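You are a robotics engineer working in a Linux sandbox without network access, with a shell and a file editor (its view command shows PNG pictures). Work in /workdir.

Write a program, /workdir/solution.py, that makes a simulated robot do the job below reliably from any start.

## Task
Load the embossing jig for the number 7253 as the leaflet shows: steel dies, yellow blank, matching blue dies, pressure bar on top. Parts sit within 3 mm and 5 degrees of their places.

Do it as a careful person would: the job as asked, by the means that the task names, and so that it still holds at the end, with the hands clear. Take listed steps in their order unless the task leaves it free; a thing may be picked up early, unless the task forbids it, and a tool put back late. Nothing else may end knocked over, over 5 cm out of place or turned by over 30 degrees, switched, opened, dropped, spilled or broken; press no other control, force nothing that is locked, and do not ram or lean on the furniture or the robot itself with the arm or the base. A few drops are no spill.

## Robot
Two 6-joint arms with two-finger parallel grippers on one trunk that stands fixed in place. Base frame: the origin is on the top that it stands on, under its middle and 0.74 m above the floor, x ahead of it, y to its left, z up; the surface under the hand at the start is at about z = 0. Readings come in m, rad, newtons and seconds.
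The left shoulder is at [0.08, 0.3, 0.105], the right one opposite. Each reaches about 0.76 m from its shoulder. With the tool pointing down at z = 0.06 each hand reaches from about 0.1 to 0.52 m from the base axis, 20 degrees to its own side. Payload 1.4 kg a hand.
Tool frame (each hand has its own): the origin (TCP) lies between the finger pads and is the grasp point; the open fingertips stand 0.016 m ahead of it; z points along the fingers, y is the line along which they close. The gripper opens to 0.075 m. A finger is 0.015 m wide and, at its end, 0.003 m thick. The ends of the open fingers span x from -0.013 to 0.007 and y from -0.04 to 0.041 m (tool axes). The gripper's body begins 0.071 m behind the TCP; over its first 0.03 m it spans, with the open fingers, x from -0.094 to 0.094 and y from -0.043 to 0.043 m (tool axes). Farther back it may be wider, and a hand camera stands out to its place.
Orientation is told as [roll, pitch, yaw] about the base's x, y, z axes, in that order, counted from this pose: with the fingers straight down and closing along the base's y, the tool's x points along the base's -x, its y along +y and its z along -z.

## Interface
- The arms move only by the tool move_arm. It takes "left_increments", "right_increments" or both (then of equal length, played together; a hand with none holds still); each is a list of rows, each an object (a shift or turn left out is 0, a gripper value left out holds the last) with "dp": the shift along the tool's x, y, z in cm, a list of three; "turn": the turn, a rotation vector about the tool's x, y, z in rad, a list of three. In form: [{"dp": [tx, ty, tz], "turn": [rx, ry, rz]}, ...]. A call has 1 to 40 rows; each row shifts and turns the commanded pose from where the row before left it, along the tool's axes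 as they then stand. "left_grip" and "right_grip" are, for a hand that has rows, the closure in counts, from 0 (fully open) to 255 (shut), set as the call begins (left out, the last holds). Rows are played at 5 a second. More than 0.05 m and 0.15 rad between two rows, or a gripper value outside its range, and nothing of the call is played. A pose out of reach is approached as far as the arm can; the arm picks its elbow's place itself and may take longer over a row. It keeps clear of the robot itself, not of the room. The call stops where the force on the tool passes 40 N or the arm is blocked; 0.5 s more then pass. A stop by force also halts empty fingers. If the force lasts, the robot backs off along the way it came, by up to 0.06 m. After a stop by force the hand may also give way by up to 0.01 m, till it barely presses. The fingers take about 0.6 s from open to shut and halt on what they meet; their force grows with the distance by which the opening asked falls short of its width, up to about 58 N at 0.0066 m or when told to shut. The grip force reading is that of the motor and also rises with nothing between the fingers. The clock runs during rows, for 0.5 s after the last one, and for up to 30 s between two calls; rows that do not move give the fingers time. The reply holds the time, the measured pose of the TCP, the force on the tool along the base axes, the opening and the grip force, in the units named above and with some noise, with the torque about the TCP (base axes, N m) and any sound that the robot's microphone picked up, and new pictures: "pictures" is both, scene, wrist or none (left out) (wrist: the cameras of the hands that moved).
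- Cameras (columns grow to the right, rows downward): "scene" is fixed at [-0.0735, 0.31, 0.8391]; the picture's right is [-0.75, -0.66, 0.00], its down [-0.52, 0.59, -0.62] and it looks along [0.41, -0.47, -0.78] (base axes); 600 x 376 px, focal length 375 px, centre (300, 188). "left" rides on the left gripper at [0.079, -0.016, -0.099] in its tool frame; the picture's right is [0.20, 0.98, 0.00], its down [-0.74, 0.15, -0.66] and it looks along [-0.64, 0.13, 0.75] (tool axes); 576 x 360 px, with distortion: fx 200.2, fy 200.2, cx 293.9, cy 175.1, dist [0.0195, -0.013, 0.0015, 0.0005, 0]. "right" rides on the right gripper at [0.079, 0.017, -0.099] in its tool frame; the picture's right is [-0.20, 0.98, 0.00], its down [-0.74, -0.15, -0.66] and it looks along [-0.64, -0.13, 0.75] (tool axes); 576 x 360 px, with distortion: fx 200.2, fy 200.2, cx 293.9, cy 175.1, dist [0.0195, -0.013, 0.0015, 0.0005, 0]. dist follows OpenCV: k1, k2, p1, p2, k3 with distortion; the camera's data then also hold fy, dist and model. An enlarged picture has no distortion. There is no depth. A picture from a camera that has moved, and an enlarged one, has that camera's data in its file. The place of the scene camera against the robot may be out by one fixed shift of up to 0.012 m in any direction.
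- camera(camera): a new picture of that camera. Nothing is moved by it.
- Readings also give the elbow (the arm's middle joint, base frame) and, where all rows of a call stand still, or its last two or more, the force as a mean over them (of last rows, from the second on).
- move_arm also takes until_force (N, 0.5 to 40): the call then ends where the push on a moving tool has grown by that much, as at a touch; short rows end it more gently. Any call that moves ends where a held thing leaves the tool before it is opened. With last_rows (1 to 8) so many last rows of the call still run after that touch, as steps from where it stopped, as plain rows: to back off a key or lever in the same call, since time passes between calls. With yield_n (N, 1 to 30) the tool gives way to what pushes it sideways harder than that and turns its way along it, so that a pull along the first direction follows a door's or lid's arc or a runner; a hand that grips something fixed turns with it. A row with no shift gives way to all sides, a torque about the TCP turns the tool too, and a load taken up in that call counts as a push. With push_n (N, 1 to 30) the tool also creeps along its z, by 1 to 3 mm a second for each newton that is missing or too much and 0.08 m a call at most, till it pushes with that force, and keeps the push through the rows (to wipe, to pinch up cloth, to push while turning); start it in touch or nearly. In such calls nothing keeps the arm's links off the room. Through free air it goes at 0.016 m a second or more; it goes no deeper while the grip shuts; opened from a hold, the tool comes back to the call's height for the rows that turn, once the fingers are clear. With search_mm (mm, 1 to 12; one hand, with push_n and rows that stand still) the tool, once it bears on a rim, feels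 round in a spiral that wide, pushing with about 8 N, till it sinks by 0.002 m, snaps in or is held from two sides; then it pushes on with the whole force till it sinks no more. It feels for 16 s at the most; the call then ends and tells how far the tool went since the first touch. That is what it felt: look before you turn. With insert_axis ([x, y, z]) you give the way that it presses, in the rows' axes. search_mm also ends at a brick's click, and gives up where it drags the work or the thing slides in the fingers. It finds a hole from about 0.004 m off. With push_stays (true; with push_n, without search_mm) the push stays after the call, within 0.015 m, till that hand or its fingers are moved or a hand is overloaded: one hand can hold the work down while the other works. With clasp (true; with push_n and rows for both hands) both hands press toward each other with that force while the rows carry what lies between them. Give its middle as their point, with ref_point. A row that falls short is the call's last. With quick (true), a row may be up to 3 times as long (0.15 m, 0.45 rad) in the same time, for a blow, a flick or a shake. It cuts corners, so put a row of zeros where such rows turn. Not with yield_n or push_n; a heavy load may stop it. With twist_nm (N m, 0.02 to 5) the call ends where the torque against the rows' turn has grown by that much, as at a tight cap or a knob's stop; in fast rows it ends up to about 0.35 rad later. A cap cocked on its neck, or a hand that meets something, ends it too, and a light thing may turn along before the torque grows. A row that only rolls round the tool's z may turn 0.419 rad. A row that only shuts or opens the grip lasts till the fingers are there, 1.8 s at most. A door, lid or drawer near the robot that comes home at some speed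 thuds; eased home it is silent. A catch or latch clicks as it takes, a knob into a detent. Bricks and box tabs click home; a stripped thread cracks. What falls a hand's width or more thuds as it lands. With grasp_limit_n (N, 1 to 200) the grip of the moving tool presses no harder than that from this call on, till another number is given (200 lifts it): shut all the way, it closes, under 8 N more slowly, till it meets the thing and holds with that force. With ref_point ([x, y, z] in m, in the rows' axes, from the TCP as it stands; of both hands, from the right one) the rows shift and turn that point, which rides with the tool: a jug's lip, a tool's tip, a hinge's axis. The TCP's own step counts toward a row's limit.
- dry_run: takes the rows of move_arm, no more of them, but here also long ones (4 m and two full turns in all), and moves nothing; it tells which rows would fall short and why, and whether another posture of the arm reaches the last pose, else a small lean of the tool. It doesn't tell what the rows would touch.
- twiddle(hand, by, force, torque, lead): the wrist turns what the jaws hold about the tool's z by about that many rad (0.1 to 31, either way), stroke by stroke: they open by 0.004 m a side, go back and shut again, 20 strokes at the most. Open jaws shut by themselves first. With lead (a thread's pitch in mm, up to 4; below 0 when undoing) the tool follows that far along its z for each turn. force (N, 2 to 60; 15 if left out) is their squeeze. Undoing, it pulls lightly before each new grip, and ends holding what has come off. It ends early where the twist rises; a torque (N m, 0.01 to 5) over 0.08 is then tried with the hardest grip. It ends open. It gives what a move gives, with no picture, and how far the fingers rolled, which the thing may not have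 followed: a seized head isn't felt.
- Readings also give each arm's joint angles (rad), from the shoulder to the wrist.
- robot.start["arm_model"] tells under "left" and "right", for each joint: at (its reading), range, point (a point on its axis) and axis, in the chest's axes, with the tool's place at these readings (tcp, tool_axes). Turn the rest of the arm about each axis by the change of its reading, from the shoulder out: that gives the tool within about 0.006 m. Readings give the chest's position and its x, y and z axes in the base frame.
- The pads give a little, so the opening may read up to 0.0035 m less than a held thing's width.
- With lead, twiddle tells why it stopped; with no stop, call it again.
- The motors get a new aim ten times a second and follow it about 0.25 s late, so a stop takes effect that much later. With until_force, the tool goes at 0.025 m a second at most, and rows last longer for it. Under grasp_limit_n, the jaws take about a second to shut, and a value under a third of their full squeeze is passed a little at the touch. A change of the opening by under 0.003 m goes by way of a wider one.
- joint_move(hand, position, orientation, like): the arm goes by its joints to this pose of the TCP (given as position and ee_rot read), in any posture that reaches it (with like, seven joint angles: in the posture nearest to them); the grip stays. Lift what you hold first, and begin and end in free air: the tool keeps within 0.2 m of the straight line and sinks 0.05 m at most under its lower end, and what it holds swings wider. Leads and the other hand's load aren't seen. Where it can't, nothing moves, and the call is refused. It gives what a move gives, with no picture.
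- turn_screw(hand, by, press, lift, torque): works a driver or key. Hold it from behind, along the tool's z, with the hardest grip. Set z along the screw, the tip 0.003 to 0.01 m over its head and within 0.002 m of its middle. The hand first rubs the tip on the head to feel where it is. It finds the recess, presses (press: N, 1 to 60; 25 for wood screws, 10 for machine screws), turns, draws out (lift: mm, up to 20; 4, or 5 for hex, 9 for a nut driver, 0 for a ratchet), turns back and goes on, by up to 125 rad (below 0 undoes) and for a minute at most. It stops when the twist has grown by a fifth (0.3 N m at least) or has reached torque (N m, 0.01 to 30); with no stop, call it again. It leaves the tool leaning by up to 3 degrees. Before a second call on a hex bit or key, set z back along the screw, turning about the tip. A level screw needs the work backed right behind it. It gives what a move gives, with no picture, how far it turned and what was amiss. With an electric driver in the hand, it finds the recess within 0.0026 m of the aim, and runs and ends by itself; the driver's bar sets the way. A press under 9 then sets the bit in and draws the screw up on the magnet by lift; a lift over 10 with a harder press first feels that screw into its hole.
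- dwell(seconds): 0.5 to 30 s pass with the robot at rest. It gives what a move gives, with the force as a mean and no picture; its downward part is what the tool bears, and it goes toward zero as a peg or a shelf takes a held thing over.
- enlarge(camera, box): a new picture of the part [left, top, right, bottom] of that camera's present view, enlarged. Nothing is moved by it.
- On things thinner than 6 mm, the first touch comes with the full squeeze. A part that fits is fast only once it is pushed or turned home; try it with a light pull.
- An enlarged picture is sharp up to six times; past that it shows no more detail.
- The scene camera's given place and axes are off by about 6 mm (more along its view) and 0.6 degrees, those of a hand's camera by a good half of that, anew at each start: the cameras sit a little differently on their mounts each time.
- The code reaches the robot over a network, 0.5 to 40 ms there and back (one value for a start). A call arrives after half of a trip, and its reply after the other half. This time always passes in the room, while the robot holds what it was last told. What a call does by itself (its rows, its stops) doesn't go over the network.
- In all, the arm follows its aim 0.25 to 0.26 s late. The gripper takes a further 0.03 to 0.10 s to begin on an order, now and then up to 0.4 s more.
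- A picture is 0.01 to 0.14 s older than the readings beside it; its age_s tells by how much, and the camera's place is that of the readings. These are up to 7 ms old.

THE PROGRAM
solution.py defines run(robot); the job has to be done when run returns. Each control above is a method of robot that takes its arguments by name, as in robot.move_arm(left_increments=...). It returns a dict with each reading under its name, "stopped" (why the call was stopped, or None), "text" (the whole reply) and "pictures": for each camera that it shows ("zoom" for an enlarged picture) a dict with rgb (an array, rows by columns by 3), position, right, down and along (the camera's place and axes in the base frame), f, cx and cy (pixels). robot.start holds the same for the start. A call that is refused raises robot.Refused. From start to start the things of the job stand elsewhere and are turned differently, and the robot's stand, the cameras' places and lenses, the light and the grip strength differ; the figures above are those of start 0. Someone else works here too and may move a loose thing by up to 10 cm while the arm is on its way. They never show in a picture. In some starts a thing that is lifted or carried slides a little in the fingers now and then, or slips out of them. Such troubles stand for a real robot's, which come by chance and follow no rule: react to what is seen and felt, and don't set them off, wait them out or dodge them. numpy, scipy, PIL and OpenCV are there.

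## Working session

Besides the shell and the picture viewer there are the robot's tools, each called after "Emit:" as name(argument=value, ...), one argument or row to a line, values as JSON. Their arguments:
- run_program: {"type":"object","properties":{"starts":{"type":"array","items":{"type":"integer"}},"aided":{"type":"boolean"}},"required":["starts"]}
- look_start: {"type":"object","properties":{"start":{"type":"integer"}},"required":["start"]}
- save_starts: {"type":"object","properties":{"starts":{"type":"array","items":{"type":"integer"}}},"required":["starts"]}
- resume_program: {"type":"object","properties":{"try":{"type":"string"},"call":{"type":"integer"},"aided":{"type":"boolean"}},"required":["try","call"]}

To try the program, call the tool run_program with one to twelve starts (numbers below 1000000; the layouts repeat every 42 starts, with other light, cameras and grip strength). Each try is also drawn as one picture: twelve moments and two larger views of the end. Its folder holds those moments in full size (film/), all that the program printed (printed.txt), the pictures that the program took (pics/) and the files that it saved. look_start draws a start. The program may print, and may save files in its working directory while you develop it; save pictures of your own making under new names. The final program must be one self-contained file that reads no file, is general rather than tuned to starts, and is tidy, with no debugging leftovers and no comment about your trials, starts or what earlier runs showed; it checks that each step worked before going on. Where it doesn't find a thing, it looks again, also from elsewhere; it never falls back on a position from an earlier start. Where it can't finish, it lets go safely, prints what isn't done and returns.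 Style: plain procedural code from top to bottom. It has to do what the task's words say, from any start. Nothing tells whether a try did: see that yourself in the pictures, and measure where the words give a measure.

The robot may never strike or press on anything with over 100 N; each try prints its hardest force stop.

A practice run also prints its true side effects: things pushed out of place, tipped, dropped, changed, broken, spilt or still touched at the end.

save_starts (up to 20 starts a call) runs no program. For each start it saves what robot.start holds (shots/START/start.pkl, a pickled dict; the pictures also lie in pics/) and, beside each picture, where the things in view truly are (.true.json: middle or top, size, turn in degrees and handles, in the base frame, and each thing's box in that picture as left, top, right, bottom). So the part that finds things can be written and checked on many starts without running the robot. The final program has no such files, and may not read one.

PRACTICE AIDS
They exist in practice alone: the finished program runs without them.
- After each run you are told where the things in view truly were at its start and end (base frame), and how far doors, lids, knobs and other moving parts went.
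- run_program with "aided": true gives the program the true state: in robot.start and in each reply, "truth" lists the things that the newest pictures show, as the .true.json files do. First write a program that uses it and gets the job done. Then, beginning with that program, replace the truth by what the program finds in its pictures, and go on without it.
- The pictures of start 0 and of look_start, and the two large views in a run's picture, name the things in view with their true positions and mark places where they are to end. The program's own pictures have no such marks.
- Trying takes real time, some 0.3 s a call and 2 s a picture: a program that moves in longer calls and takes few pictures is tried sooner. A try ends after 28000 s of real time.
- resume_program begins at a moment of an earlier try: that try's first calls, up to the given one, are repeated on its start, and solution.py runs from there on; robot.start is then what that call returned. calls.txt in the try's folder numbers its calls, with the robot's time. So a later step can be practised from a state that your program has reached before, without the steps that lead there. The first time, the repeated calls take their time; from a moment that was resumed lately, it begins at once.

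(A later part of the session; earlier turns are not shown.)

View /workdir/runs/021_start20/film.png

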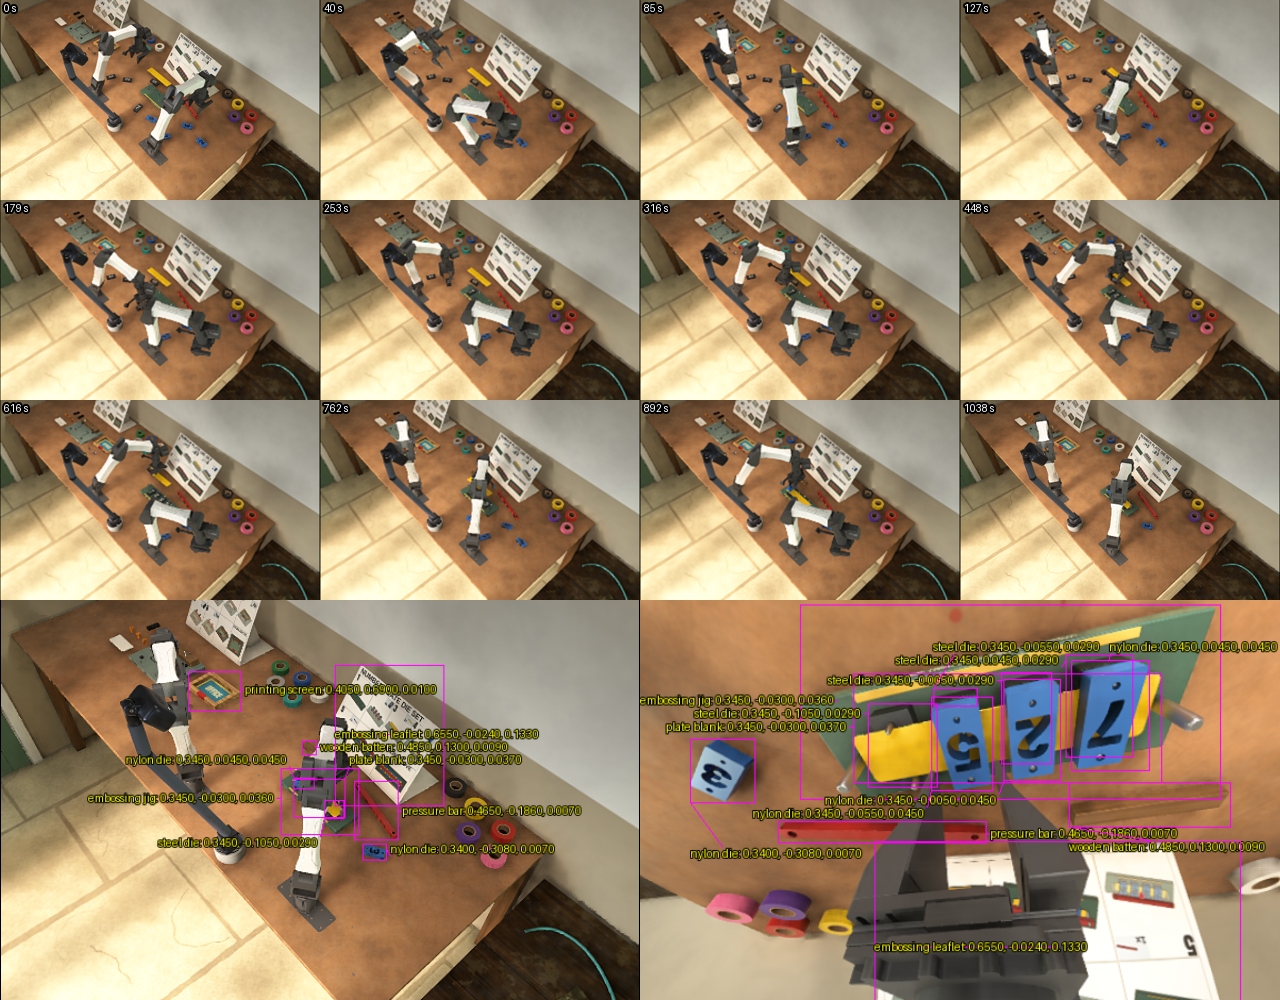

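```bash
cd /workdir/dev && cat src/a_geometry.py src/c_motion.py
```

```text
"""Loads the embossing jig: steel dies, yellow blank, blue dies, pressure bar.

The hand cameras find the things and measure their poses by fitting edge models to the pictures. Each part is
picked up, turned or handed over by way of the table where the arms need that, steered over its pins by sight
and lowered. Lengths are in metres, angles in radians, poses are 4 x 4 matrices in the base frame.
"""
from functools import lru_cache
from itertools import product
from types import SimpleNamespace

import cv2
import numpy as np
from scipy.spatial.transform import Rotation

# ---------------------------------------------------------------- the things
# A thing's frame has its origin under its middle. A part's x runs across it and its y along it, toward the top
# of the digit. The jig's x runs along it and its y away from the yellow stripe.

NUMBER, DIES = '7253', ('steel', 'blue')
ORDER = ['steel ' + d for d in NUMBER] + ['blank'] + ['blue ' + d for d in NUMBER] + ['bar']
SIZE = {'jig': (0.29, 0.1, 0.016), 'steel': (0.032, 0.068, 0.014), 'blue': (0.032, 0.068, 0.014),
        'blank': (0.045, 0.22, 0.001), 'bar': (0.018, 0.26, 0.014)}
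COLOUR = {'jig': 'green', 'steel': 'grey', 'blue': 'blue', 'blank': 'yellow', 'bar': 'red'}
SEAT = {'steel': 0.016, 'blank': 0.032, 'blue': 0.033, 'bar': 0.047}
FEET, BATTEN, RELIEF, PIN_TOP, POST_TOP = 0.005, 0.018, 0.002, 0.045, 0.066
# Holes as (y, radius); pins and posts as (x, y, radius, radius of the tip, top).
HOLES = {'steel': [(0.026, 0.00325), (-0.026, 0.00235)], 'blue': [(0.026, 0.00325), (-0.026, 0.00235)],
         'bar': [(0.117, 0.0055), (-0.117, 0.0055)]}
PINS = [(x, y, radius, tip, PIN_TOP) for x in (-0.075, -0.025, 0.025, 0.075)
        for y, radius, tip in ((0.026, 0.0027, 0.0017), (-0.026, 0.00175, 0.001))]
PINS += [(x, 0.0, 0.00465, 0.0032, POST_TOP) for x in (-0.117, 0.117)]
# Outlines of the digits, anticlockwise, in tenths of a millimetre.
DIGITS = {
    '7': """102,149 -102,149 -102,100 45,100 2,33 -32,-29 -53,-94 -58,-149 3,-149 7,-103 18,-57 30,-25 52,21
            102,102""",
    '2': """-57,138 -73,127 -87,111 -97,88 -100,69 -44,65 -35,86 -24,99 -7,105 10,105 23,101 34,91 39,78 39,55
            32,38 23,26 3,6 -51,-38 -90,-84 -104,-109 -104,-149 103,-149 103,-104 -33,-104 -19,-79 9,-54 62,-11
            86,19 94,34 98,51 97,87 89,109 81,120 65,134 49,142 20,150 -25,148""",
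    '5': """-88,149 -98,-16 -42,-16 -33,-7 -18,1 -9,3 15,1 30,-7 39,-18 46,-38 46,-57 38,-82 26,-94 10,-101
            -11,-102 -32,-95 -41,-86 -50,-68 -106,-73 -101,-95 -93,-110 -76,-128 -47,-143 -17,-150 13,-150
            43,-142 71,-127 88,-109 98,-92 105,-69 106,-28 98,1 85,21 73,32 54,43 26,50 -4,49 -41,34 -36,106
            89,106 89,149""",
    '3': """12,150 -24,147 -56,137 -84,113 -93,98 -99,69 -45,65 -37,86 -25,97 -10,103 3,103 23,98 31,90 38,74
            36,49 22,33 8,27 -31,24 -31,-21 7,-21 32,-31 44,-48 45,-69 39,-86 23,-99 -5,-103 -30,-94 -42,-80
            -48,-63 -105,-67 -102,-85 -93,-106 -84,-119 -63,-136 -37,-146 -19,-150 29,-148 59,-139 76,-128
            89,-115 103,-80 104,-59 101,-41 88,-19 76,-9 44,5 76,23 87,36 96,63 96,83 84,115 67,132 45,143"""}
DIGITS = {d: np.array([p.split(',') for p in text.split()], float) / 1e4 for d, text in DIGITS.items()}

# ---------------------------------------------------------------- the arms
# Joints: turn of the base, shoulder, elbow, wrist pitch, wrist side tilt, roll.

HANDS = ('left', 'right')
SIDE = {'left': 1, 'right': -1}
BASE = {hand: np.array([0.06, 0.3 * SIDE[hand], 0.105]) for hand in HANDS}
SHOULDER, UPPER_ARM, FOREARM, KINK, WRIST = 0.02, 0.264, np.hypot(0.245, 0.06), np.arctan2(0.06, 0.245), 0.074
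TOOL = np.array([0.044, 0.0, 0.1663])
LIMITS = np.array([[-2.58, 2.58], [-1.536, 2.059], [KINK + 0.15, 3.054], [-1.536, 1.536], [-1.535, 1.535],
                   [-2.059, 2.059]])
DOWN = np.diag([-1.0, 1.0, -1.0])
FRICTION = np.radians([0.08, 0.42, 0.45, 0.17, 0.14, 0.15])
OPEN = 0.075


def rotation(vector):
    return cv2.Rodrigues(np.asarray(vector, float).reshape(3, 1))[0]


def turn_of(matrix):
    return Rotation.from_matrix(matrix[:3, :3]).as_rotvec()


def rx(angle):
    return rotation([angle, 0, 0])


def ry(angle):
    return rotation([0, angle, 0])


def rz(angle):
    return rotation([0, 0, angle])


def pose(axes=np.eye(3), place=(0, 0, 0)):
    result = np.eye(4)
    result[:3, :3], result[:3, 3] = axes, place
    return result


def inverse(frame):
    return pose(frame[:3, :3].T, -frame[:3, :3].T @ frame[:3, 3])


def apply(frame, points):
    return np.asarray(points, float) @ frame[:3, :3].T + frame[:3, 3]


def shifted(frame, shift):
    return pose(frame[:3, :3], frame[:3, 3] + shift)


def raised(frame, height):
    return shifted(frame, [0, 0, height])


def distance(a, b):
    return np.linalg.norm(a[:3, 3] - b[:3, 3])


def yaw_of(frame):
    return np.arctan2(frame[1, 0], frame[0, 0])


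def tilt_of(frame):
    return np.arccos(np.clip(frame[2, 2], -1, 1))


def lying(x, y, z, yaw):
    return pose(rz(yaw), [x, y, z])


def wrap(angle):
    return (angle + np.pi) % (2 * np.pi) - np.pi


def unit(vectors):
    return vectors / (np.linalg.norm(vectors, axis=-1, keepdims=True) + 1e-12)


def ramp(value, zero, one):
    return np.clip((value - zero) / (one - zero), 0, 1)


def kind_of(name):
    return name.split()[0]


def corners(name, margin=0.0):
    width, length, height = SIZE[kind_of(name)]
    return np.array(list(product((-width / 2 - margin, width / 2 + margin),
                                 (-length / 2 - margin, length / 2 + margin), (0, height))))


def middle_of(name):
    return pose(place=[0, 0, SIZE[kind_of(name)][2] / 2])


def flips(name, frame):
    """The four poses of a part that fill the same box."""
    return [frame @ middle_of(name) @ pose(np.diag(signs)) @ inverse(middle_of(name))
            for signs in ((1, 1, 1), (-1, -1, 1), (1, -1, -1), (-1, 1, -1))]


def face_up(frame):
    """Which face of a thing at this pose is uppermost: 1, 2, 3 for its x, y, z, below zero for the opposite ones."""
    axis = int(abs(frame[2, :3]).argmax())
    return (axis + 1) * int(np.sign(frame[2, axis]))


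@lru_cache(None)
def stance(name, face):
    """A frame like a thing's own, and its size in it, for the thing standing with this face up."""
    size, up = np.array(SIZE[kind_of(name)]), np.eye(3)[abs(face) - 1] * np.sign(face)
    across = np.eye(3)[0 if abs(face) == 3 else 2]
    axes = np.c_[across, np.cross(up, across), up]
    return pose(axes, middle_of(name)[:3, 3] - up * size[abs(face) - 1] / 2), abs(size @ axes)


def foot_of(name, frame):
    return frame @ stance(name, face_up(frame))[0]


def settled(name, frame, z):
    """The pose at which a thing stands level, at height z, on the face that is lowest now."""
    foot = foot_of(name, frame)
    return lying(*foot[:2, 3], z, yaw_of(foot)) @ inverse(foot) @ frame


def slots(name):
    """The poses in the jig's frame that are right for a part."""
    kind = kind_of(name)
    if kind in DIES:
        return [lying(0.05 * (NUMBER.index(name[-1]) - 1.5), 0, SEAT[kind], 0)]
    return [lying(0, -0.0004 if kind == 'blank' else 0, SEAT[kind], yaw) for yaw in (np.pi / 2, -np.pi / 2)]


def forward(hand, joints):
    base, shoulder, elbow, wrist, side, roll = joints
    forearm, pitch = shoulder + elbow - KINK, shoulder + elbow + wrist - np.pi
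    out = SHOULDER + UPPER_ARM * np.sin(shoulder) + FOREARM * np.sin(forearm) - WRIST * np.sin(pitch)
    up = UPPER_ARM * np.cos(shoulder) + FOREARM * np.cos(forearm) - WRIST * np.cos(pitch)
    axes = rz(base) @ ry(pitch) @ rx(side) @ rz(roll) @ DOWN
    return pose(axes, BASE[hand] + [out * np.cos(base), out * np.sin(base), up] + axes @ TOOL)


def joints_for(hand, tool):
    """The joints for a tool pose; beyond its reach the arm is stretched toward it."""
    wrist = tool[:3, 3] - tool[:3, :3] @ TOOL - BASE[hand]
    base = np.arctan2(wrist[1], wrist[0])
    axes = rz(-base) @ tool[:3, :3] @ DOWN
    side, pitch = -np.arcsin(np.clip(axes[1, 2], -1, 1)), np.arctan2(axes[0, 2], axes[2, 2])
    out, up = np.hypot(wrist[0], wrist[1]) - SHOULDER + WRIST * np.sin(pitch), wrist[2] + WRIST * np.cos(pitch)
    bend = np.arccos(np.clip((out ** 2 + up ** 2 - UPPER_ARM ** 2 - FOREARM ** 2) / (2 * UPPER_ARM * FOREARM), -1, 1))
    shoulder = np.arctan2(out, up) - np.arctan2(FOREARM * np.sin(bend), UPPER_ARM + FOREARM * np.cos(bend))
    return np.array([base, shoulder, bend + KINK, np.pi + pitch - shoulder - bend - KINK, side,
                     np.arctan2(axes[1, 0], axes[1, 1])])


# ---------------------------------------------------------------- the robot's state

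# The model holds for each arm six joint offsets, two rates of sag and a shift, then the jig's x, y and yaw.
ARM_GUESS = [0, -0.005, 0.008, 0, 0, 0, 0.015, -0.003, 0, 0, -0.003]
ARM_DOUBT = [0.012, 0.012, 0.015, 0.035, 0.035, 0.04, 0.006, 0.005, 0.003, 0.003, 0.003]


class Trouble(Exception):
    """A step has not worked."""


def read_pose(reading, hand):
    return pose(Rotation.from_euler('xyz', reading[hand + '_ee_rot']).as_matrix() @ DOWN, reading[hand + '_position'])


def first_model(start):
    """The first guess at the model and its covariance. At the start the fingertips are read about right."""
    mix = np.eye(25)
    for first, hand in zip((0, 11), HANDS):
        tool = read_pose(start, hand)
        mix[first + 8:first + 11, first:first + 8] = np.transpose(
            [(tool - true_pose(1e-5 * e, hand, joints_for(hand, tool)))[:3, 3] for e in np.eye(25)[first:first + 8]]) / 1e-5
    return mix @ (ARM_GUESS * 2 + [0, 0, 0]), mix @ np.diag(np.square(ARM_DOUBT * 2 + [1, 1, 3])) @ mix.T


def new_bot(robot):
    """All that the program knows. traces holds the last known poses of the things that are missing."""
    start = robot.start
    bot = SimpleNamespace(robot=robot, reading=start, arms={}, lenses={}, things={}, traces={}, loaded={}, held=None,
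                          tried=[], duds=[], floor=np.zeros(FLOOR.shape[:2], np.float32))
    bot.model, bot.doubt = first_model(start)
    for camera, picture in start['pictures'].items():
        bot.lenses[camera] = SimpleNamespace(pose=picture_pose(picture), f=picture['f'], cast=np.zeros(2),
                                             centre=np.array([picture['cx'], picture['cy']]),
                                             size=np.array(picture['rgb'].shape[1::-1]))
    for hand in HANDS:
        tool = read_pose(start, hand)
        bot.arms[hand] = SimpleNamespace(command=tool, side=np.zeros(6), trim=np.zeros(6), parked=False,
                                         mount=inverse(tool) @ bot.lenses[hand].pose)
    return bot


def forget(bot, name):
    bot.traces[name] = bot.things.pop(name)


def joint_errors(model, hand, joints):
    """How far the true joints are from their readings: fixed offsets, and the sag under the arm's weight."""
    errors = model[11 * HANDS.index(hand):]
    forearm = FOREARM * np.sin(joints[1] + joints[2] - KINK)
    return errors[:6] + [0, errors[6] * (2 * UPPER_ARM * np.sin(joints[1]) + forearm), errors[7] * forearm, 0, 0, 0]


def arm_shift(model, hand):
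    return model[11 * HANDS.index(hand):][8:11]


def true_pose(model, hand, joints):
    return shifted(forward(hand, joints + joint_errors(model, hand, joints)), arm_shift(model, hand))


def read_joints(bot, hand):
    return joints_for(hand, read_pose(bot.reading, hand))


def tool_pose(bot, hand):
    return true_pose(bot.model, hand, read_joints(bot, hand))


def motor_joints(bot, hand, tool):
    joints = joints_for(hand, shifted(tool, -arm_shift(bot.model, hand)))
    return joints - joint_errors(bot.model, hand, joints)


def radius_of(hand, frame):
    return np.linalg.norm(frame[:2, 3] - BASE[hand][:2])


def at_radius(hand, frame, radius):
    return shifted(frame, unit(np.r_[frame[:2, 3] - BASE[hand][:2], 0]) * (radius - radius_of(hand, frame)))


def leeway(bot, hand, tool):
    """The angle by which the joints, read and true, keep off their limits; below zero the pose is out of reach."""
    read, true = motor_joints(bot, hand, tool), joints_for(hand, at_radius(hand, tool, radius_of(hand, tool) + 0.003))
    least = joints_for(hand, shifted(tool, -arm_shift(bot.model, hand)))[2] - LIMITS[2, 0]
    return min(least, np.min([read - LIMITS[:, 0], LIMITS[:, 1] - read]),
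               np.min([true - LIMITS[:, 0], LIMITS[:, 1] - true]) + 0.035)


def opening(bot, hand):
    return bot.reading[hand + '_gripper_width']


def learn(bot, hand, name, found, z):
    """Corrects the model by the sight of a thing that lies level at height z; the jig also keeps its place.

    Returns the thing's pose under the corrected model.
    """
    joints, in_tool = read_joints(bot, hand), inverse(tool_pose(bot, hand)) @ found.pose

    def misfit(model):
        frame = true_pose(model, hand, joints) @ in_tool
        return np.r_[frame[:2, 3] - model[-3:-1], frame[2, 3] - z, -frame[1, 2], frame[0, 2],
                     wrap(yaw_of(frame) - model[-1])]

    used = list(range(6)) if name == 'jig' else [2, 3, 4]
    noise = (4 * found.error + np.diag(np.square([0.0013] * 3 + [0.006] * 3)))[np.ix_(used, used)]
    slopes = np.transpose([misfit(bot.model + 1e-5 * e) - misfit(bot.model) for e in np.eye(25)])[used] / 1e-5
    error = misfit(bot.model)[used]

    def surprise():
        return error @ np.linalg.solve(slopes @ bot.doubt @ slopes.T + noise, error)

    if name == 'jig' and surprise() > 25:
        bot.doubt[-3:, -3:] += np.eye(3)
    if surprise() < 40:
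        gain = bot.doubt @ slopes.T @ np.linalg.inv(slopes @ bot.doubt @ slopes.T + noise)
        bot.model, bot.doubt = bot.model - gain @ error, bot.doubt - gain @ slopes @ bot.doubt
        bot.doubt += np.diag(np.square(([0.0004] * 8 + [0.0001] * 3) * 2 + [0.0003, 0.0003, 0.001]))
    return tool_pose(bot, hand) @ in_tool


def look(bot, camera, points=None):
    """A new view from a camera: all that it sees, or enlarged so that it just shows these points."""
    lens = bot.lenses[camera]
    if camera in HANDS:
        lens.pose = tool_pose(bot, camera) @ bot.arms[camera].mount
    middle, half = lens.size / 2, lens.size / 2
    if points is not None:
        pixels = np.clip(project(lens, points), 0, lens.size)
        half = half * np.clip((np.ptp(pixels, axis=0) / lens.size).max(), 1 / 6, 1)
        middle = np.clip((pixels.min(0) + pixels.max(0)) / 2, half, lens.size - half)
    box = [int(value) for value in np.round([*(middle - half), *(middle + half)])]
    view = make_view(bot.robot.enlarge(camera=camera, box=box)['pictures']['zoom'], lens.pose, lens.cast)
    view.clear[:3], view.clear[-3:], view.clear[:, :3], view.clear[:, -3:] = 0, 0, 0, 0
    if camera in HANDS:
        cover_hand(view, tool_pose(bot, camera), opening(bot, camera))
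    return view


# ---------------------------------------------------------------- moving

def between(start, goal, step, angle):
    """Poses along the straight way to the goal, the goal included."""
    shift, turn = goal[:3, 3] - start[:3, 3], turn_of(inverse(start) @ goal)
    count = max(1, int(np.ceil(max(np.linalg.norm(shift) / step, np.linalg.norm(turn) / angle))))
    return [pose(start[:3, :3] @ rotation(turn * s), start[:3, 3] + shift * s) for s in np.arange(1, count + 1) / count]


def row_to(start, goal):
    step = inverse(start) @ goal
    return {'dp': (100 * step[:3, 3]).tolist(), 'turn': turn_of(step).tolist()}


def play(bot, hand, rows, width=None, **options):
    if width is not None:
        options[hand + '_grip'] = int(round(255 * (1 - np.clip(width, 0, OPEN) / OPEN)))
    bot.arms[hand].parked = False
    for first in range(0, len(rows), 40):
        bot.reading = bot.robot.move_arm(**{hand + '_increments': rows[first:first + 40]}, **options)
        if bot.reading['stopped']:
            bot.arms[hand].command = read_pose(bot.reading, hand)
            raise Trouble(f"the {hand} arm was stopped: {bot.reading['stopped']}")


def move(bot, hand, goals, width=None, step=0.03, rest=1, free=True):
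    """Takes the tool through the goals, leading each joint by its friction. In free air it learns what else lags."""
    arm, here, last, rows = bot.arms[hand], tool_pose(bot, hand), read_joints(bot, hand), []
    for goal in goals:
        for frame in between(here, goal, step, 0.12):
            wanted = motor_joints(bot, hand, frame)
            arm.side, last = np.clip(arm.side + (wanted - last) / 0.0015, -1, 1), wanted
            for command in between(arm.command, forward(hand, wanted + arm.trim + FRICTION * arm.side), 0.045, 0.145):
                rows.append(row_to(arm.command, command))
                arm.command = command
        here = goal
    play(bot, hand, rows + [{}] * rest, width)
    if free:
        if distance(tool_pose(bot, hand), here) > 0.025:
            arm.command, arm.trim = read_pose(bot.reading, hand), np.zeros(6)
            raise Trouble(f'the {hand} arm has not got to its goal')
        arm.trim = np.clip(arm.trim + 0.7 * (last - read_joints(bot, hand)), -0.04, 0.04)


def lower(bot, hand, goal, step, up=(0, 0, 1)):
    """Comes down on a line through the goal step by step, so that friction keeps each joint on one side."""
    height = max(tool_pose(bot, hand)[2, 3] - goal[2, 3], 0)
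    for rest in np.linspace(height, 0, int(np.ceil(height / step)) + 1)[1:]:
        if tool_pose(bot, hand)[2, 3] - goal[2, 3] > rest + 0.0005:
            move(bot, hand, [shifted(goal, np.multiply(up, rest / up[2]))], step=0.012)


def sink(bot, hand, goal):
    """Goes down toward the goal until it is there or rests on something, pressing only lightly."""
    lead = 0.008
    while lead < 0.015:
        height = tool_pose(bot, hand)[2, 3] - goal[2, 3]
        if height < 0.002:
            return
        move(bot, hand, [raised(goal, max(height - lead, 0.007 - lead))], step=0.003, rest=2, free=False)
        if tool_pose(bot, hand)[2, 3] - goal[2, 3] > height - 0.0015:
            lead += 0.005


def lift(bot, hand, height):
    """Raises the hand, straight up as far as the arm reaches."""
    here = tool_pose(bot, hand)
    move(bot, hand, [within_reach(bot, hand, raised(here, height * s)) for s in (0.1, 0.4, 0.7, 1)], step=0.008)


def grip(bot, hand, width, **options):
    play(bot, hand, [{}] * 5, width, **options)
```

```bash
cd /workdir/dev && cat src/d_plan.py
```

```text
# ---------------------------------------------------------------- keeping clear

CELL = 0.004
FLOOR = ground((0.4, 0), (0.6, 1.0), CELL, 0)


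def cells(points):
    return np.clip(np.round((points[..., :2] - FLOOR[0, 0, :2]) / CELL).astype(np.int32), 0,
                   np.array(FLOOR.shape[1::-1], np.int32) - 1)


def stamp(heights, points, height):
    area = cv2.fillConvexPoly(np.zeros(heights.shape, np.uint8), cv2.convexHull(cells(points)), 1) > 0
    heights[area] = np.maximum(heights[area], height)
    return area


def map_floor(bot, views):
    """The heights of all that is not part of the job: low for any other thing, tall for the white leaflet."""
    table, white = (np.max([overhead(view, view.maps[colour], FLOOR) for view in views], 0) > 0.5
                    for colour in ('table', 'white'))
    other = (~table).astype(np.uint8)
    for name, frame in bot.things.items():
        other[stamp(np.zeros(table.shape), apply(frame, corners(name, 0.014)), 0)] = 0
    other = cv2.morphologyEx(other, cv2.MORPH_OPEN, disc(5))
    sheet = cv2.morphologyEx((other & white).astype(np.uint8), cv2.MORPH_CLOSE, disc(13)) & other
    sheet = cv2.morphologyEx(sheet, cv2.MORPH_OPEN, disc(23))
    bot.floor = np.maximum(0.028 * other, np.minimum(3 * CELL * cv2.distanceTransform(sheet, cv2.DIST_L2, 3), 0.27))
    bot.floor = bot.floor.astype(np.float32)
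    for place, radius, height in ((BASE['left'], 0.04, 0.15), (BASE['right'], 0.04, 0.15), (np.zeros(3), 0.03, 0.6)):
        bot.floor[np.linalg.norm(FLOOR[..., :2] - place[:2], axis=2) < radius] = height


def obstacles(bot, without, margin):
    """A map of the heights of all things but these, each widened by the margin."""
    heights = bot.floor.copy()
    frames = {name: frame for name, frame in bot.things.items() if name not in without}
    if 'jig' in frames:
        frames.update({name: frames['jig'] @ seat for name, seat in bot.loaded.items()})
        for x, y, radius, _, top in PINS:
            stamp(heights, apply(frames['jig'], np.c_[rectangle(radius, radius) + [x, y], np.zeros(4)]), FEET + top)
    for name, frame in frames.items():
        box = apply(frame, corners(name))
        stamp(heights, box, box[:, 2].max() + RELIEF)
    return cv2.dilate(heights, disc(2 * round(margin / CELL) + 1))


def hand_points(width):
    """Points on the fingers, the gripper's body and the camera, in the tool's frame."""
    sections = [(0.013, -0.006, 0.003, 0.003), (0.0, -0.013, 0.009, 0.007), (-0.02, -0.02, 0.015, 0.014),
                (-0.045, -0.035, 0.022, 0.025)]
    fingers = [(x, side * (width / 2 + y), z) for z, back, front, thick in sections
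               for side in (-1, 1) for x in (back, (back + front) / 2, front) for y in (0, thick)]
    return np.array(fingers + list(product(np.linspace(-0.094, 0.094, 13), np.linspace(-0.045, 0.045, 7), [-0.071])))


def part_points(name):
    width, length, _ = SIZE[kind_of(name)]
    return np.vstack([*ground((0, 0), (width / 2, length / 2), min(width / 4, 0.009), 0), corners(name)])


def gaps(heights, points):
    at = cells(points)
    return points[:, 2] - heights[at[:, 1], at[:, 0]]


def clearance(heights, points):
    return gaps(heights, points).min()


def within_reach(bot, hand, frame):
    """The pose, drawn toward the arm's base as far as it takes."""
    for pull in np.arange(0, 0.2, 0.005):
        nearer = at_radius(hand, frame, radius_of(hand, frame) - pull)
        if leeway(bot, hand, nearer) > 0.03:
            return nearer
    return frame


def levelled(tool, held):
    """The tool's pose, tilted so that the part that it holds is level."""
    up = (tool @ held)[:3, 2]
    return pose(rotation(unit(np.cross(up, [0, 0, 1])) * np.arccos(np.clip(up[2], -1, 1))) @ tool[:3, :3], tool[:3, 3])


def upper_hull(values):
    hull = []
    for i, value in enumerate(values):
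        while len(hull) > 1 and ((values[hull[-1]] - values[hull[-2]]) * (i - hull[-2])
                                 <= (value - values[hull[-2]]) * (hull[-1] - hull[-2])):
            hull.pop()
        hull.append(i)
    return np.interp(np.arange(len(values)), hull, values[hull])


def route(bot, hand, start, goal, width, name=None, held=None):
    """Poses that take the hand, and a part held level, over the obstacles and no higher; None if there is no way."""
    body = hand_points(width) if name is None else np.vstack([hand_points(width), apply(held, part_points(name))])
    first, last = joints_for(hand, start), joints_for(hand, goal)
    count = 2 + int(np.max(abs(last - first) * [25, 25, 25, 15, 15, 10]))
    swing = [forward(hand, first + s * (last - first)) for s in np.linspace(0, 1, count)]
    if name is not None and tilt_of(goal @ held) < 0.1:
        swing = [levelled(frame, held) for frame in swing]
    for margin, aside in ((0.02, 0.012), (0.012, 0.008), (0.005, 0.004)):
        heights = obstacles(bot, [name], aside)
        for widest in (1.0, 0.48, 0.42, 0.36, 0.3, 0.24):
            arc = [at_radius(hand, frame, np.clip(radius_of(hand, frame), 0.17, widest)) for frame in swing]
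            path = [start] + between(start, arc[0], 0.012, 0.1) + arc[1:] + between(arc[-1], goal, 0.012, 0.1)
            z = np.array([frame[2, 3] for frame in path])
            lowest = z + [margin - clearance(heights, apply(frame, body)) for frame in path]
            lifts = np.maximum(upper_hull(lowest) - z, 0)
            path = [raised(frame, lift) for frame, lift in zip(path, lifts)]
            if max(lifts[0], lifts[-1]) < 0.07 and all(leeway(bot, hand, frame) > 0.012 for frame in path[1:]):
                return path + [goal]
    return None


def thinned(path, step):
    """The path with poses about a step apart, slower and with a halt at either end."""
    kept = [path[0], path[0]]
    for i, frame in enumerate(path[1:-2], 1):
        stride = step * min(1, 0.3 + 0.15 * min(i, len(path) - 2 - i))
        if distance(kept[-1], frame) > stride or np.linalg.norm(turn_of(inverse(kept[-1]) @ frame)) > 3.5 * stride:
            kept.append(frame)
    return kept + [path[-2], path[-2], path[-1]]


def clear_of_robot(bot, hand, path):
    """Whether the robot itself lets the arm follow a path, even a little nearer to its base."""
    path = [path[i] for i in np.unique(np.linspace(0, len(path) - 1, 20).astype(int))]
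    path = [at_radius(hand, frame, radius_of(hand, frame) - 0.012 * (radius_of(hand, frame) < 0.17)) for frame in path]
    poses = [bot.arms[hand].command] + [forward(hand, motor_joints(bot, hand, frame)) for frame in path]
    reply = bot.robot.dry_run(**{hand + '_increments': [row_to(a, b) for a, b in zip(poses, poses[1:])]})
    return 'fall short' not in reply['text']


def travel(bot, hand, goal, width=None):
    load = (bot.held.name, bot.held.pose) if bot.held and bot.held.hand == hand else ()
    path = route(bot, hand, tool_pose(bot, hand), goal, max(opening(bot, hand), width or 0), *load)
    if path is None:
        raise Trouble(f'the {hand} arm has no clear way')
    bot.arms[hand].trim = np.clip(bot.arms[hand].trim, -0.015, 0.015)
    move(bot, hand, thinned(path, 0.016 if load else 0.022), width, step=0.04)


def park(bot, hand):
    if not bot.arms[hand].parked:
        travel(bot, hand, forward(hand, [1.1 * SIDE[hand], -0.15, 1.65, 1.35, 0, 0]))
        bot.arms[hand].parked = True


def other_hand(hand):
    return HANDS[1 - HANDS.index(hand)]


# ---------------------------------------------------------------- choosing grasps and places

FINGERTIP, FINGERTIP_RADIUS, HOVER = np.array([-0.002, 0, 0.009]), 0.007, 0.016


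@lru_cache(None)
def grasps(kind, face):
    """The ways to hold a part that has this face up: the tool's pose in the part's frame and how wide it opens.

    The blank is held off its middle, so that the camera sees its end, and the bar tilted so that it sees a hole.
    """
    foot, (width, length, height) = stance(kind, face)
    die, shifts, found = kind in DIES, {'blank': [0.05], 'bar': [-0.004]}.get(kind, [0, 0.018]), []
    for quarter, pitch, lean, skew, shift, snug in product((1, 3, 0, 2), (0, 10, -10, 20, -20, 28, 35, -35, 40, 44),
                                                           (0, 6, -6, 12, -12), (0, 15, -15, 30, -30), shifts, (0, 1)):
        across, aside = quarter % 2 == 1, shift - shifts[0]
        if (not die and (skew or not across)) or (not across and (skew or aside or lean)) or (snug and (skew or lean)):
            continue
        span = width / np.cos(np.radians(skew)) + 0.02 * np.tan(np.radians(abs(skew))) if across else length
        wide, slant = min(span + (0.009 if snug else 0.013 if lean else 0.02), OPEN), np.sin(np.radians(abs(lean)))
        low = max(0.003, 0.0005 + slant * wide / 2, height / 2 - FINGERTIP_RADIUS)
        low = -0.005 - slant * span / 2 if kind == 'blank' else low + 0.003 * snug
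        heading = rz(quarter * np.pi / 2)
        axes = heading @ rz(np.radians(skew)) @ rx(np.radians(lean)) @ ry(-np.radians(pitch)) @ DOWN
        tool = foot @ pose(axes, heading @ [-shift, 0, low + FINGERTIP_RADIUS] - axes @ FINGERTIP)
        cost = ((pitch + 2) / 18) ** 2 + abs(lean) / 3 + abs(skew) / 6 + aside / 0.005 + (0 if across else 2) + 7 * snug
        found.append(SimpleNamespace(cost=cost + (kind == 'bar') * 3 * ramp(pitch, 10, -10), tool=tool, wide=wide,
                                     span=width if across else length, up=foot[:3, 2],
                                     square=face == 3 and not (skew or aside or (lean and kind != 'blank'))))
    return found


def laying(name, held):
    """(cost, pose as it is let go, pose at rest) for putting a held part down with its top as far up as can be.

    A die that was found on its side is tilted till it falls flat; one found upside down is stood on its side.
    """
    for cost, face, slack in ((0, 3, 0.87), (15, 1, 0.28), (15, -1, 0.28), (30, -3, 0.3), (30, 2, 0.1), (30, -2, 0.1)):
        rest = inverse(stance(name, face)[0])
        tool = rest @ inverse(held)
        pitch = np.arctan2(tool[2, 0], -tool[2, 2])
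        excess = pitch - np.clip(pitch, -0.72, 0.72)
        if abs(tool[2, 1]) < 0.4 and abs(excess) < slack:
            tilted = tool @ pose(ry(-excess)) @ held
            box = apply(tilted, corners(name))
            return cost + 8 * abs(excess) * (1 + 4 * (face != 3)), shifted(tilted, -np.r_[box.mean(0)[:2], box[:, 2].min()]), rest
    return 60, np.eye(4), np.eye(4)


def tops_for(name):
    """The heights at which a part passes the tops of posts or pins on its way down."""
    return {'bar': [POST_TOP], 'blank': [POST_TOP, PIN_TOP]}.get(name, [PIN_TOP])


def in_jig(name, slot, held):
    """The tool's pose in the jig's frame that seats the part. The blank goes in with the fingertips level."""
    if name == 'blank':
        lean = np.arctan2(held[1, 2], held[1, 0])
        lean = lean - np.pi * round(lean / np.pi)
        slot = raised(slot, SIZE['blank'][0] / 2 * abs(np.sin(lean))) @ pose(ry(lean))
    return slot @ inverse(held)


def slot_for(bot, hand, name, held, spare=0.04):
    """(cost, slot) for the best way to put a part that is held so into the jig, or None."""
    options = []
    for slot in slots(name):
        seated = in_jig(name, slot, held)
        if abs(seated[0 if kind_of(name) in DIES else 1, 1]) < 0.97 or seated[2, 2] > -np.cos(0.53):
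            continue
        tool = bot.things['jig'] @ seated
        room = min(leeway(bot, hand, raised(tool, up)) for up in (0, tops_for(name)[0] - slot[2, 3] + HOVER))
        if room > spare and clearance(bot.floor, apply(tool, hand_points(0.04))) > 0.005:
            options.append((0.1 / room + 2 * ramp(radius_of(hand, tool), 0.2, 0.12), slot))
    return min(options, key=lambda option: option[0], default=None)


def pick_cost(bot, hand, name, frame, grasp, heights):
    """What it costs to take a part at this pose with this grasp, or None where that can't be done."""
    tool = frame @ grasp.tool
    room = leeway(bot, hand, tool)
    if room < 0.025 or leeway(bot, hand, raised(tool, 0.022)) < 0.015:
        return None
    points = apply(tool, hand_points(grasp.wide))
    overlap = np.maximum(-gaps(heights, points) - 0.002 * (points[:, 2] < 0.02), 0)
    if overlap.max() > 0.03:
        return None
    used = sum(name == other and hand == arm and grasp is tried for other, arm, tried in bot.tried)
    return (grasp.cost + 0.05 / room + 2 * ramp(radius_of(hand, tool), 0.2, 0.12) + 3 * used
            + (20 + 500 * overlap.max() + 200 * overlap.sum() if overlap.any() else 0))


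def direct_grasps(bot, name):
    """(cost, hand, grasp, slot) for the grasps with which a hand can put the part into the jig."""
    found = []
    for hand, grasp in product(HANDS, grasps(kind_of(name), 3)):
        place = slot_for(bot, hand, name, inverse(grasp.tool)) if grasp.square else None
        if place:
            found.append((place[0], hand, grasp, place[1]))
    return found


def resting_places(bot, hand, name, held):
    """Free places on the table for a held part, best first by how well it can be taken from there to the jig."""
    wide, near = obstacles(bot, [name], 0.022), obstacles(bot, [name], 0.004)
    _, tilted, rest = laying(name, held)
    onward = direct_grasps(bot, name) if face_up(rest) == 3 else [
        (laying(name, inverse(grasp.tool))[0], arm, grasp, None)
        for arm, grasp in product(HANDS, grasps(kind_of(name), face_up(rest)))]
    onward.sort(key=lambda way: way[0] + way[2].cost)
    onward = [way for arm in HANDS for way in [way for way in onward if way[1] == arm][:6]]
    footprint, body, hold, places = part_points(name), hand_points(0.06), tilted @ inverse(held), []
    for x, y, yaw in product(np.arange(0.14, 0.58, 0.03), np.arange(-0.6, 0.61, 0.03), np.arange(12) * np.pi / 6):
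        frame = lying(x, y, 0, yaw)
        tool = frame @ hold
        if not 0.2 < radius_of(hand, frame) < 0.56 or clearance(wide, apply(frame, footprint)) < 0:
            continue
        if leeway(bot, hand, raised(tool, 0.04)) < 0.06 or leeway(bot, hand, tool) < 0.06:
            continue
        if clearance(near, apply(raised(tool, 0.004), body)) < 0:
            continue
        costs = [(cost, pick_cost(bot, arm, name, frame @ rest, grasp, near)) for cost, arm, grasp, _ in onward
                 if radius_of(arm, frame) < 0.58]
        cost = min([a + b for a, b in costs if b is not None], default=90)
        places.append((cost + 3 * distance(frame, bot.things[name]) + 2 * distance(frame, bot.things['jig']), frame))
    return [frame for _, frame in sorted(places, key=lambda place: place[0])]


def over_slot(bot, name, slot, held, height=None):
    """The tool's pose that holds the part over its slot at a height in the jig's frame, or clear of the pins."""
    height = tops_for(name)[0] + HOVER if height is None else height
    return raised(bot.things['jig'] @ in_jig(name, slot, held), height - slot[2, 3])


def viewpoint(bot, hand, name, grasp):
    """A pose above a grasp from which the camera sees the whole part."""
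    tool = raised(bot.things[name] @ grasp.tool, 0.04 if kind_of(name) in DIES else 0.07)
    if kind_of(name) not in DIES:
        ahead = unit(tool[:3, 0] * [1, 1, 0])
        beyond = apply(inverse(tool) @ bot.things[name], corners(name))[:, 0].max() - 0.04
        tool = shifted(tool, ahead * max(beyond, 0) / (ahead @ tool[:3, 0]))
    gap = clearance(obstacles(bot, [], 0.008), apply(tool, hand_points(grasp.wide)))
    return within_reach(bot, hand, raised(tool, np.clip(0.01 - gap, 0, 0.04)))


def choose_grasp(bot, name):
    """The hand, the grasp and the way to it: straight on to the jig if that is easy, else by way of the table."""
    frame, heights, options = bot.things[name], obstacles(bot, [name], 0.004), []
    direct = {(hand, id(grasp)): (cost, slot) for cost, hand, grasp, slot in direct_grasps(bot, name)}
    for hand, grasp in product(HANDS, grasps(kind_of(name), face_up(frame))):
        cost = pick_cost(bot, hand, name, frame, grasp, heights) if radius_of(hand, frame) < 0.75 else None
        if cost is not None:
            detour = (40 if name == 'blank' else 6) + laying(name, inverse(grasp.tool))[0]
            onward, slot = direct.get((hand, id(grasp)), (detour, None))
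            options.append((cost + onward, hand, grasp, slot))
    for _, hand, grasp, slot in sorted(options, key=lambda option: option[0])[:40]:
        tool, held = frame @ grasp.tool, inverse(grasp.tool)
        above = within_reach(bot, hand, raised(tool, 0.04))
        if slot is not None and not route(bot, hand, above, over_slot(bot, name, slot, held), grasp.span, name, held):
            continue
        path = route(bot, hand, tool_pose(bot, hand), viewpoint(bot, hand, name, grasp), grasp.wide)
        if path:
            park(bot, other_hand(hand))
            if clear_of_robot(bot, hand, path + [tool]):
                return hand, grasp
    forget(bot, name)
    raise Trouble(f'no hand can take the {name} where it lies')
```

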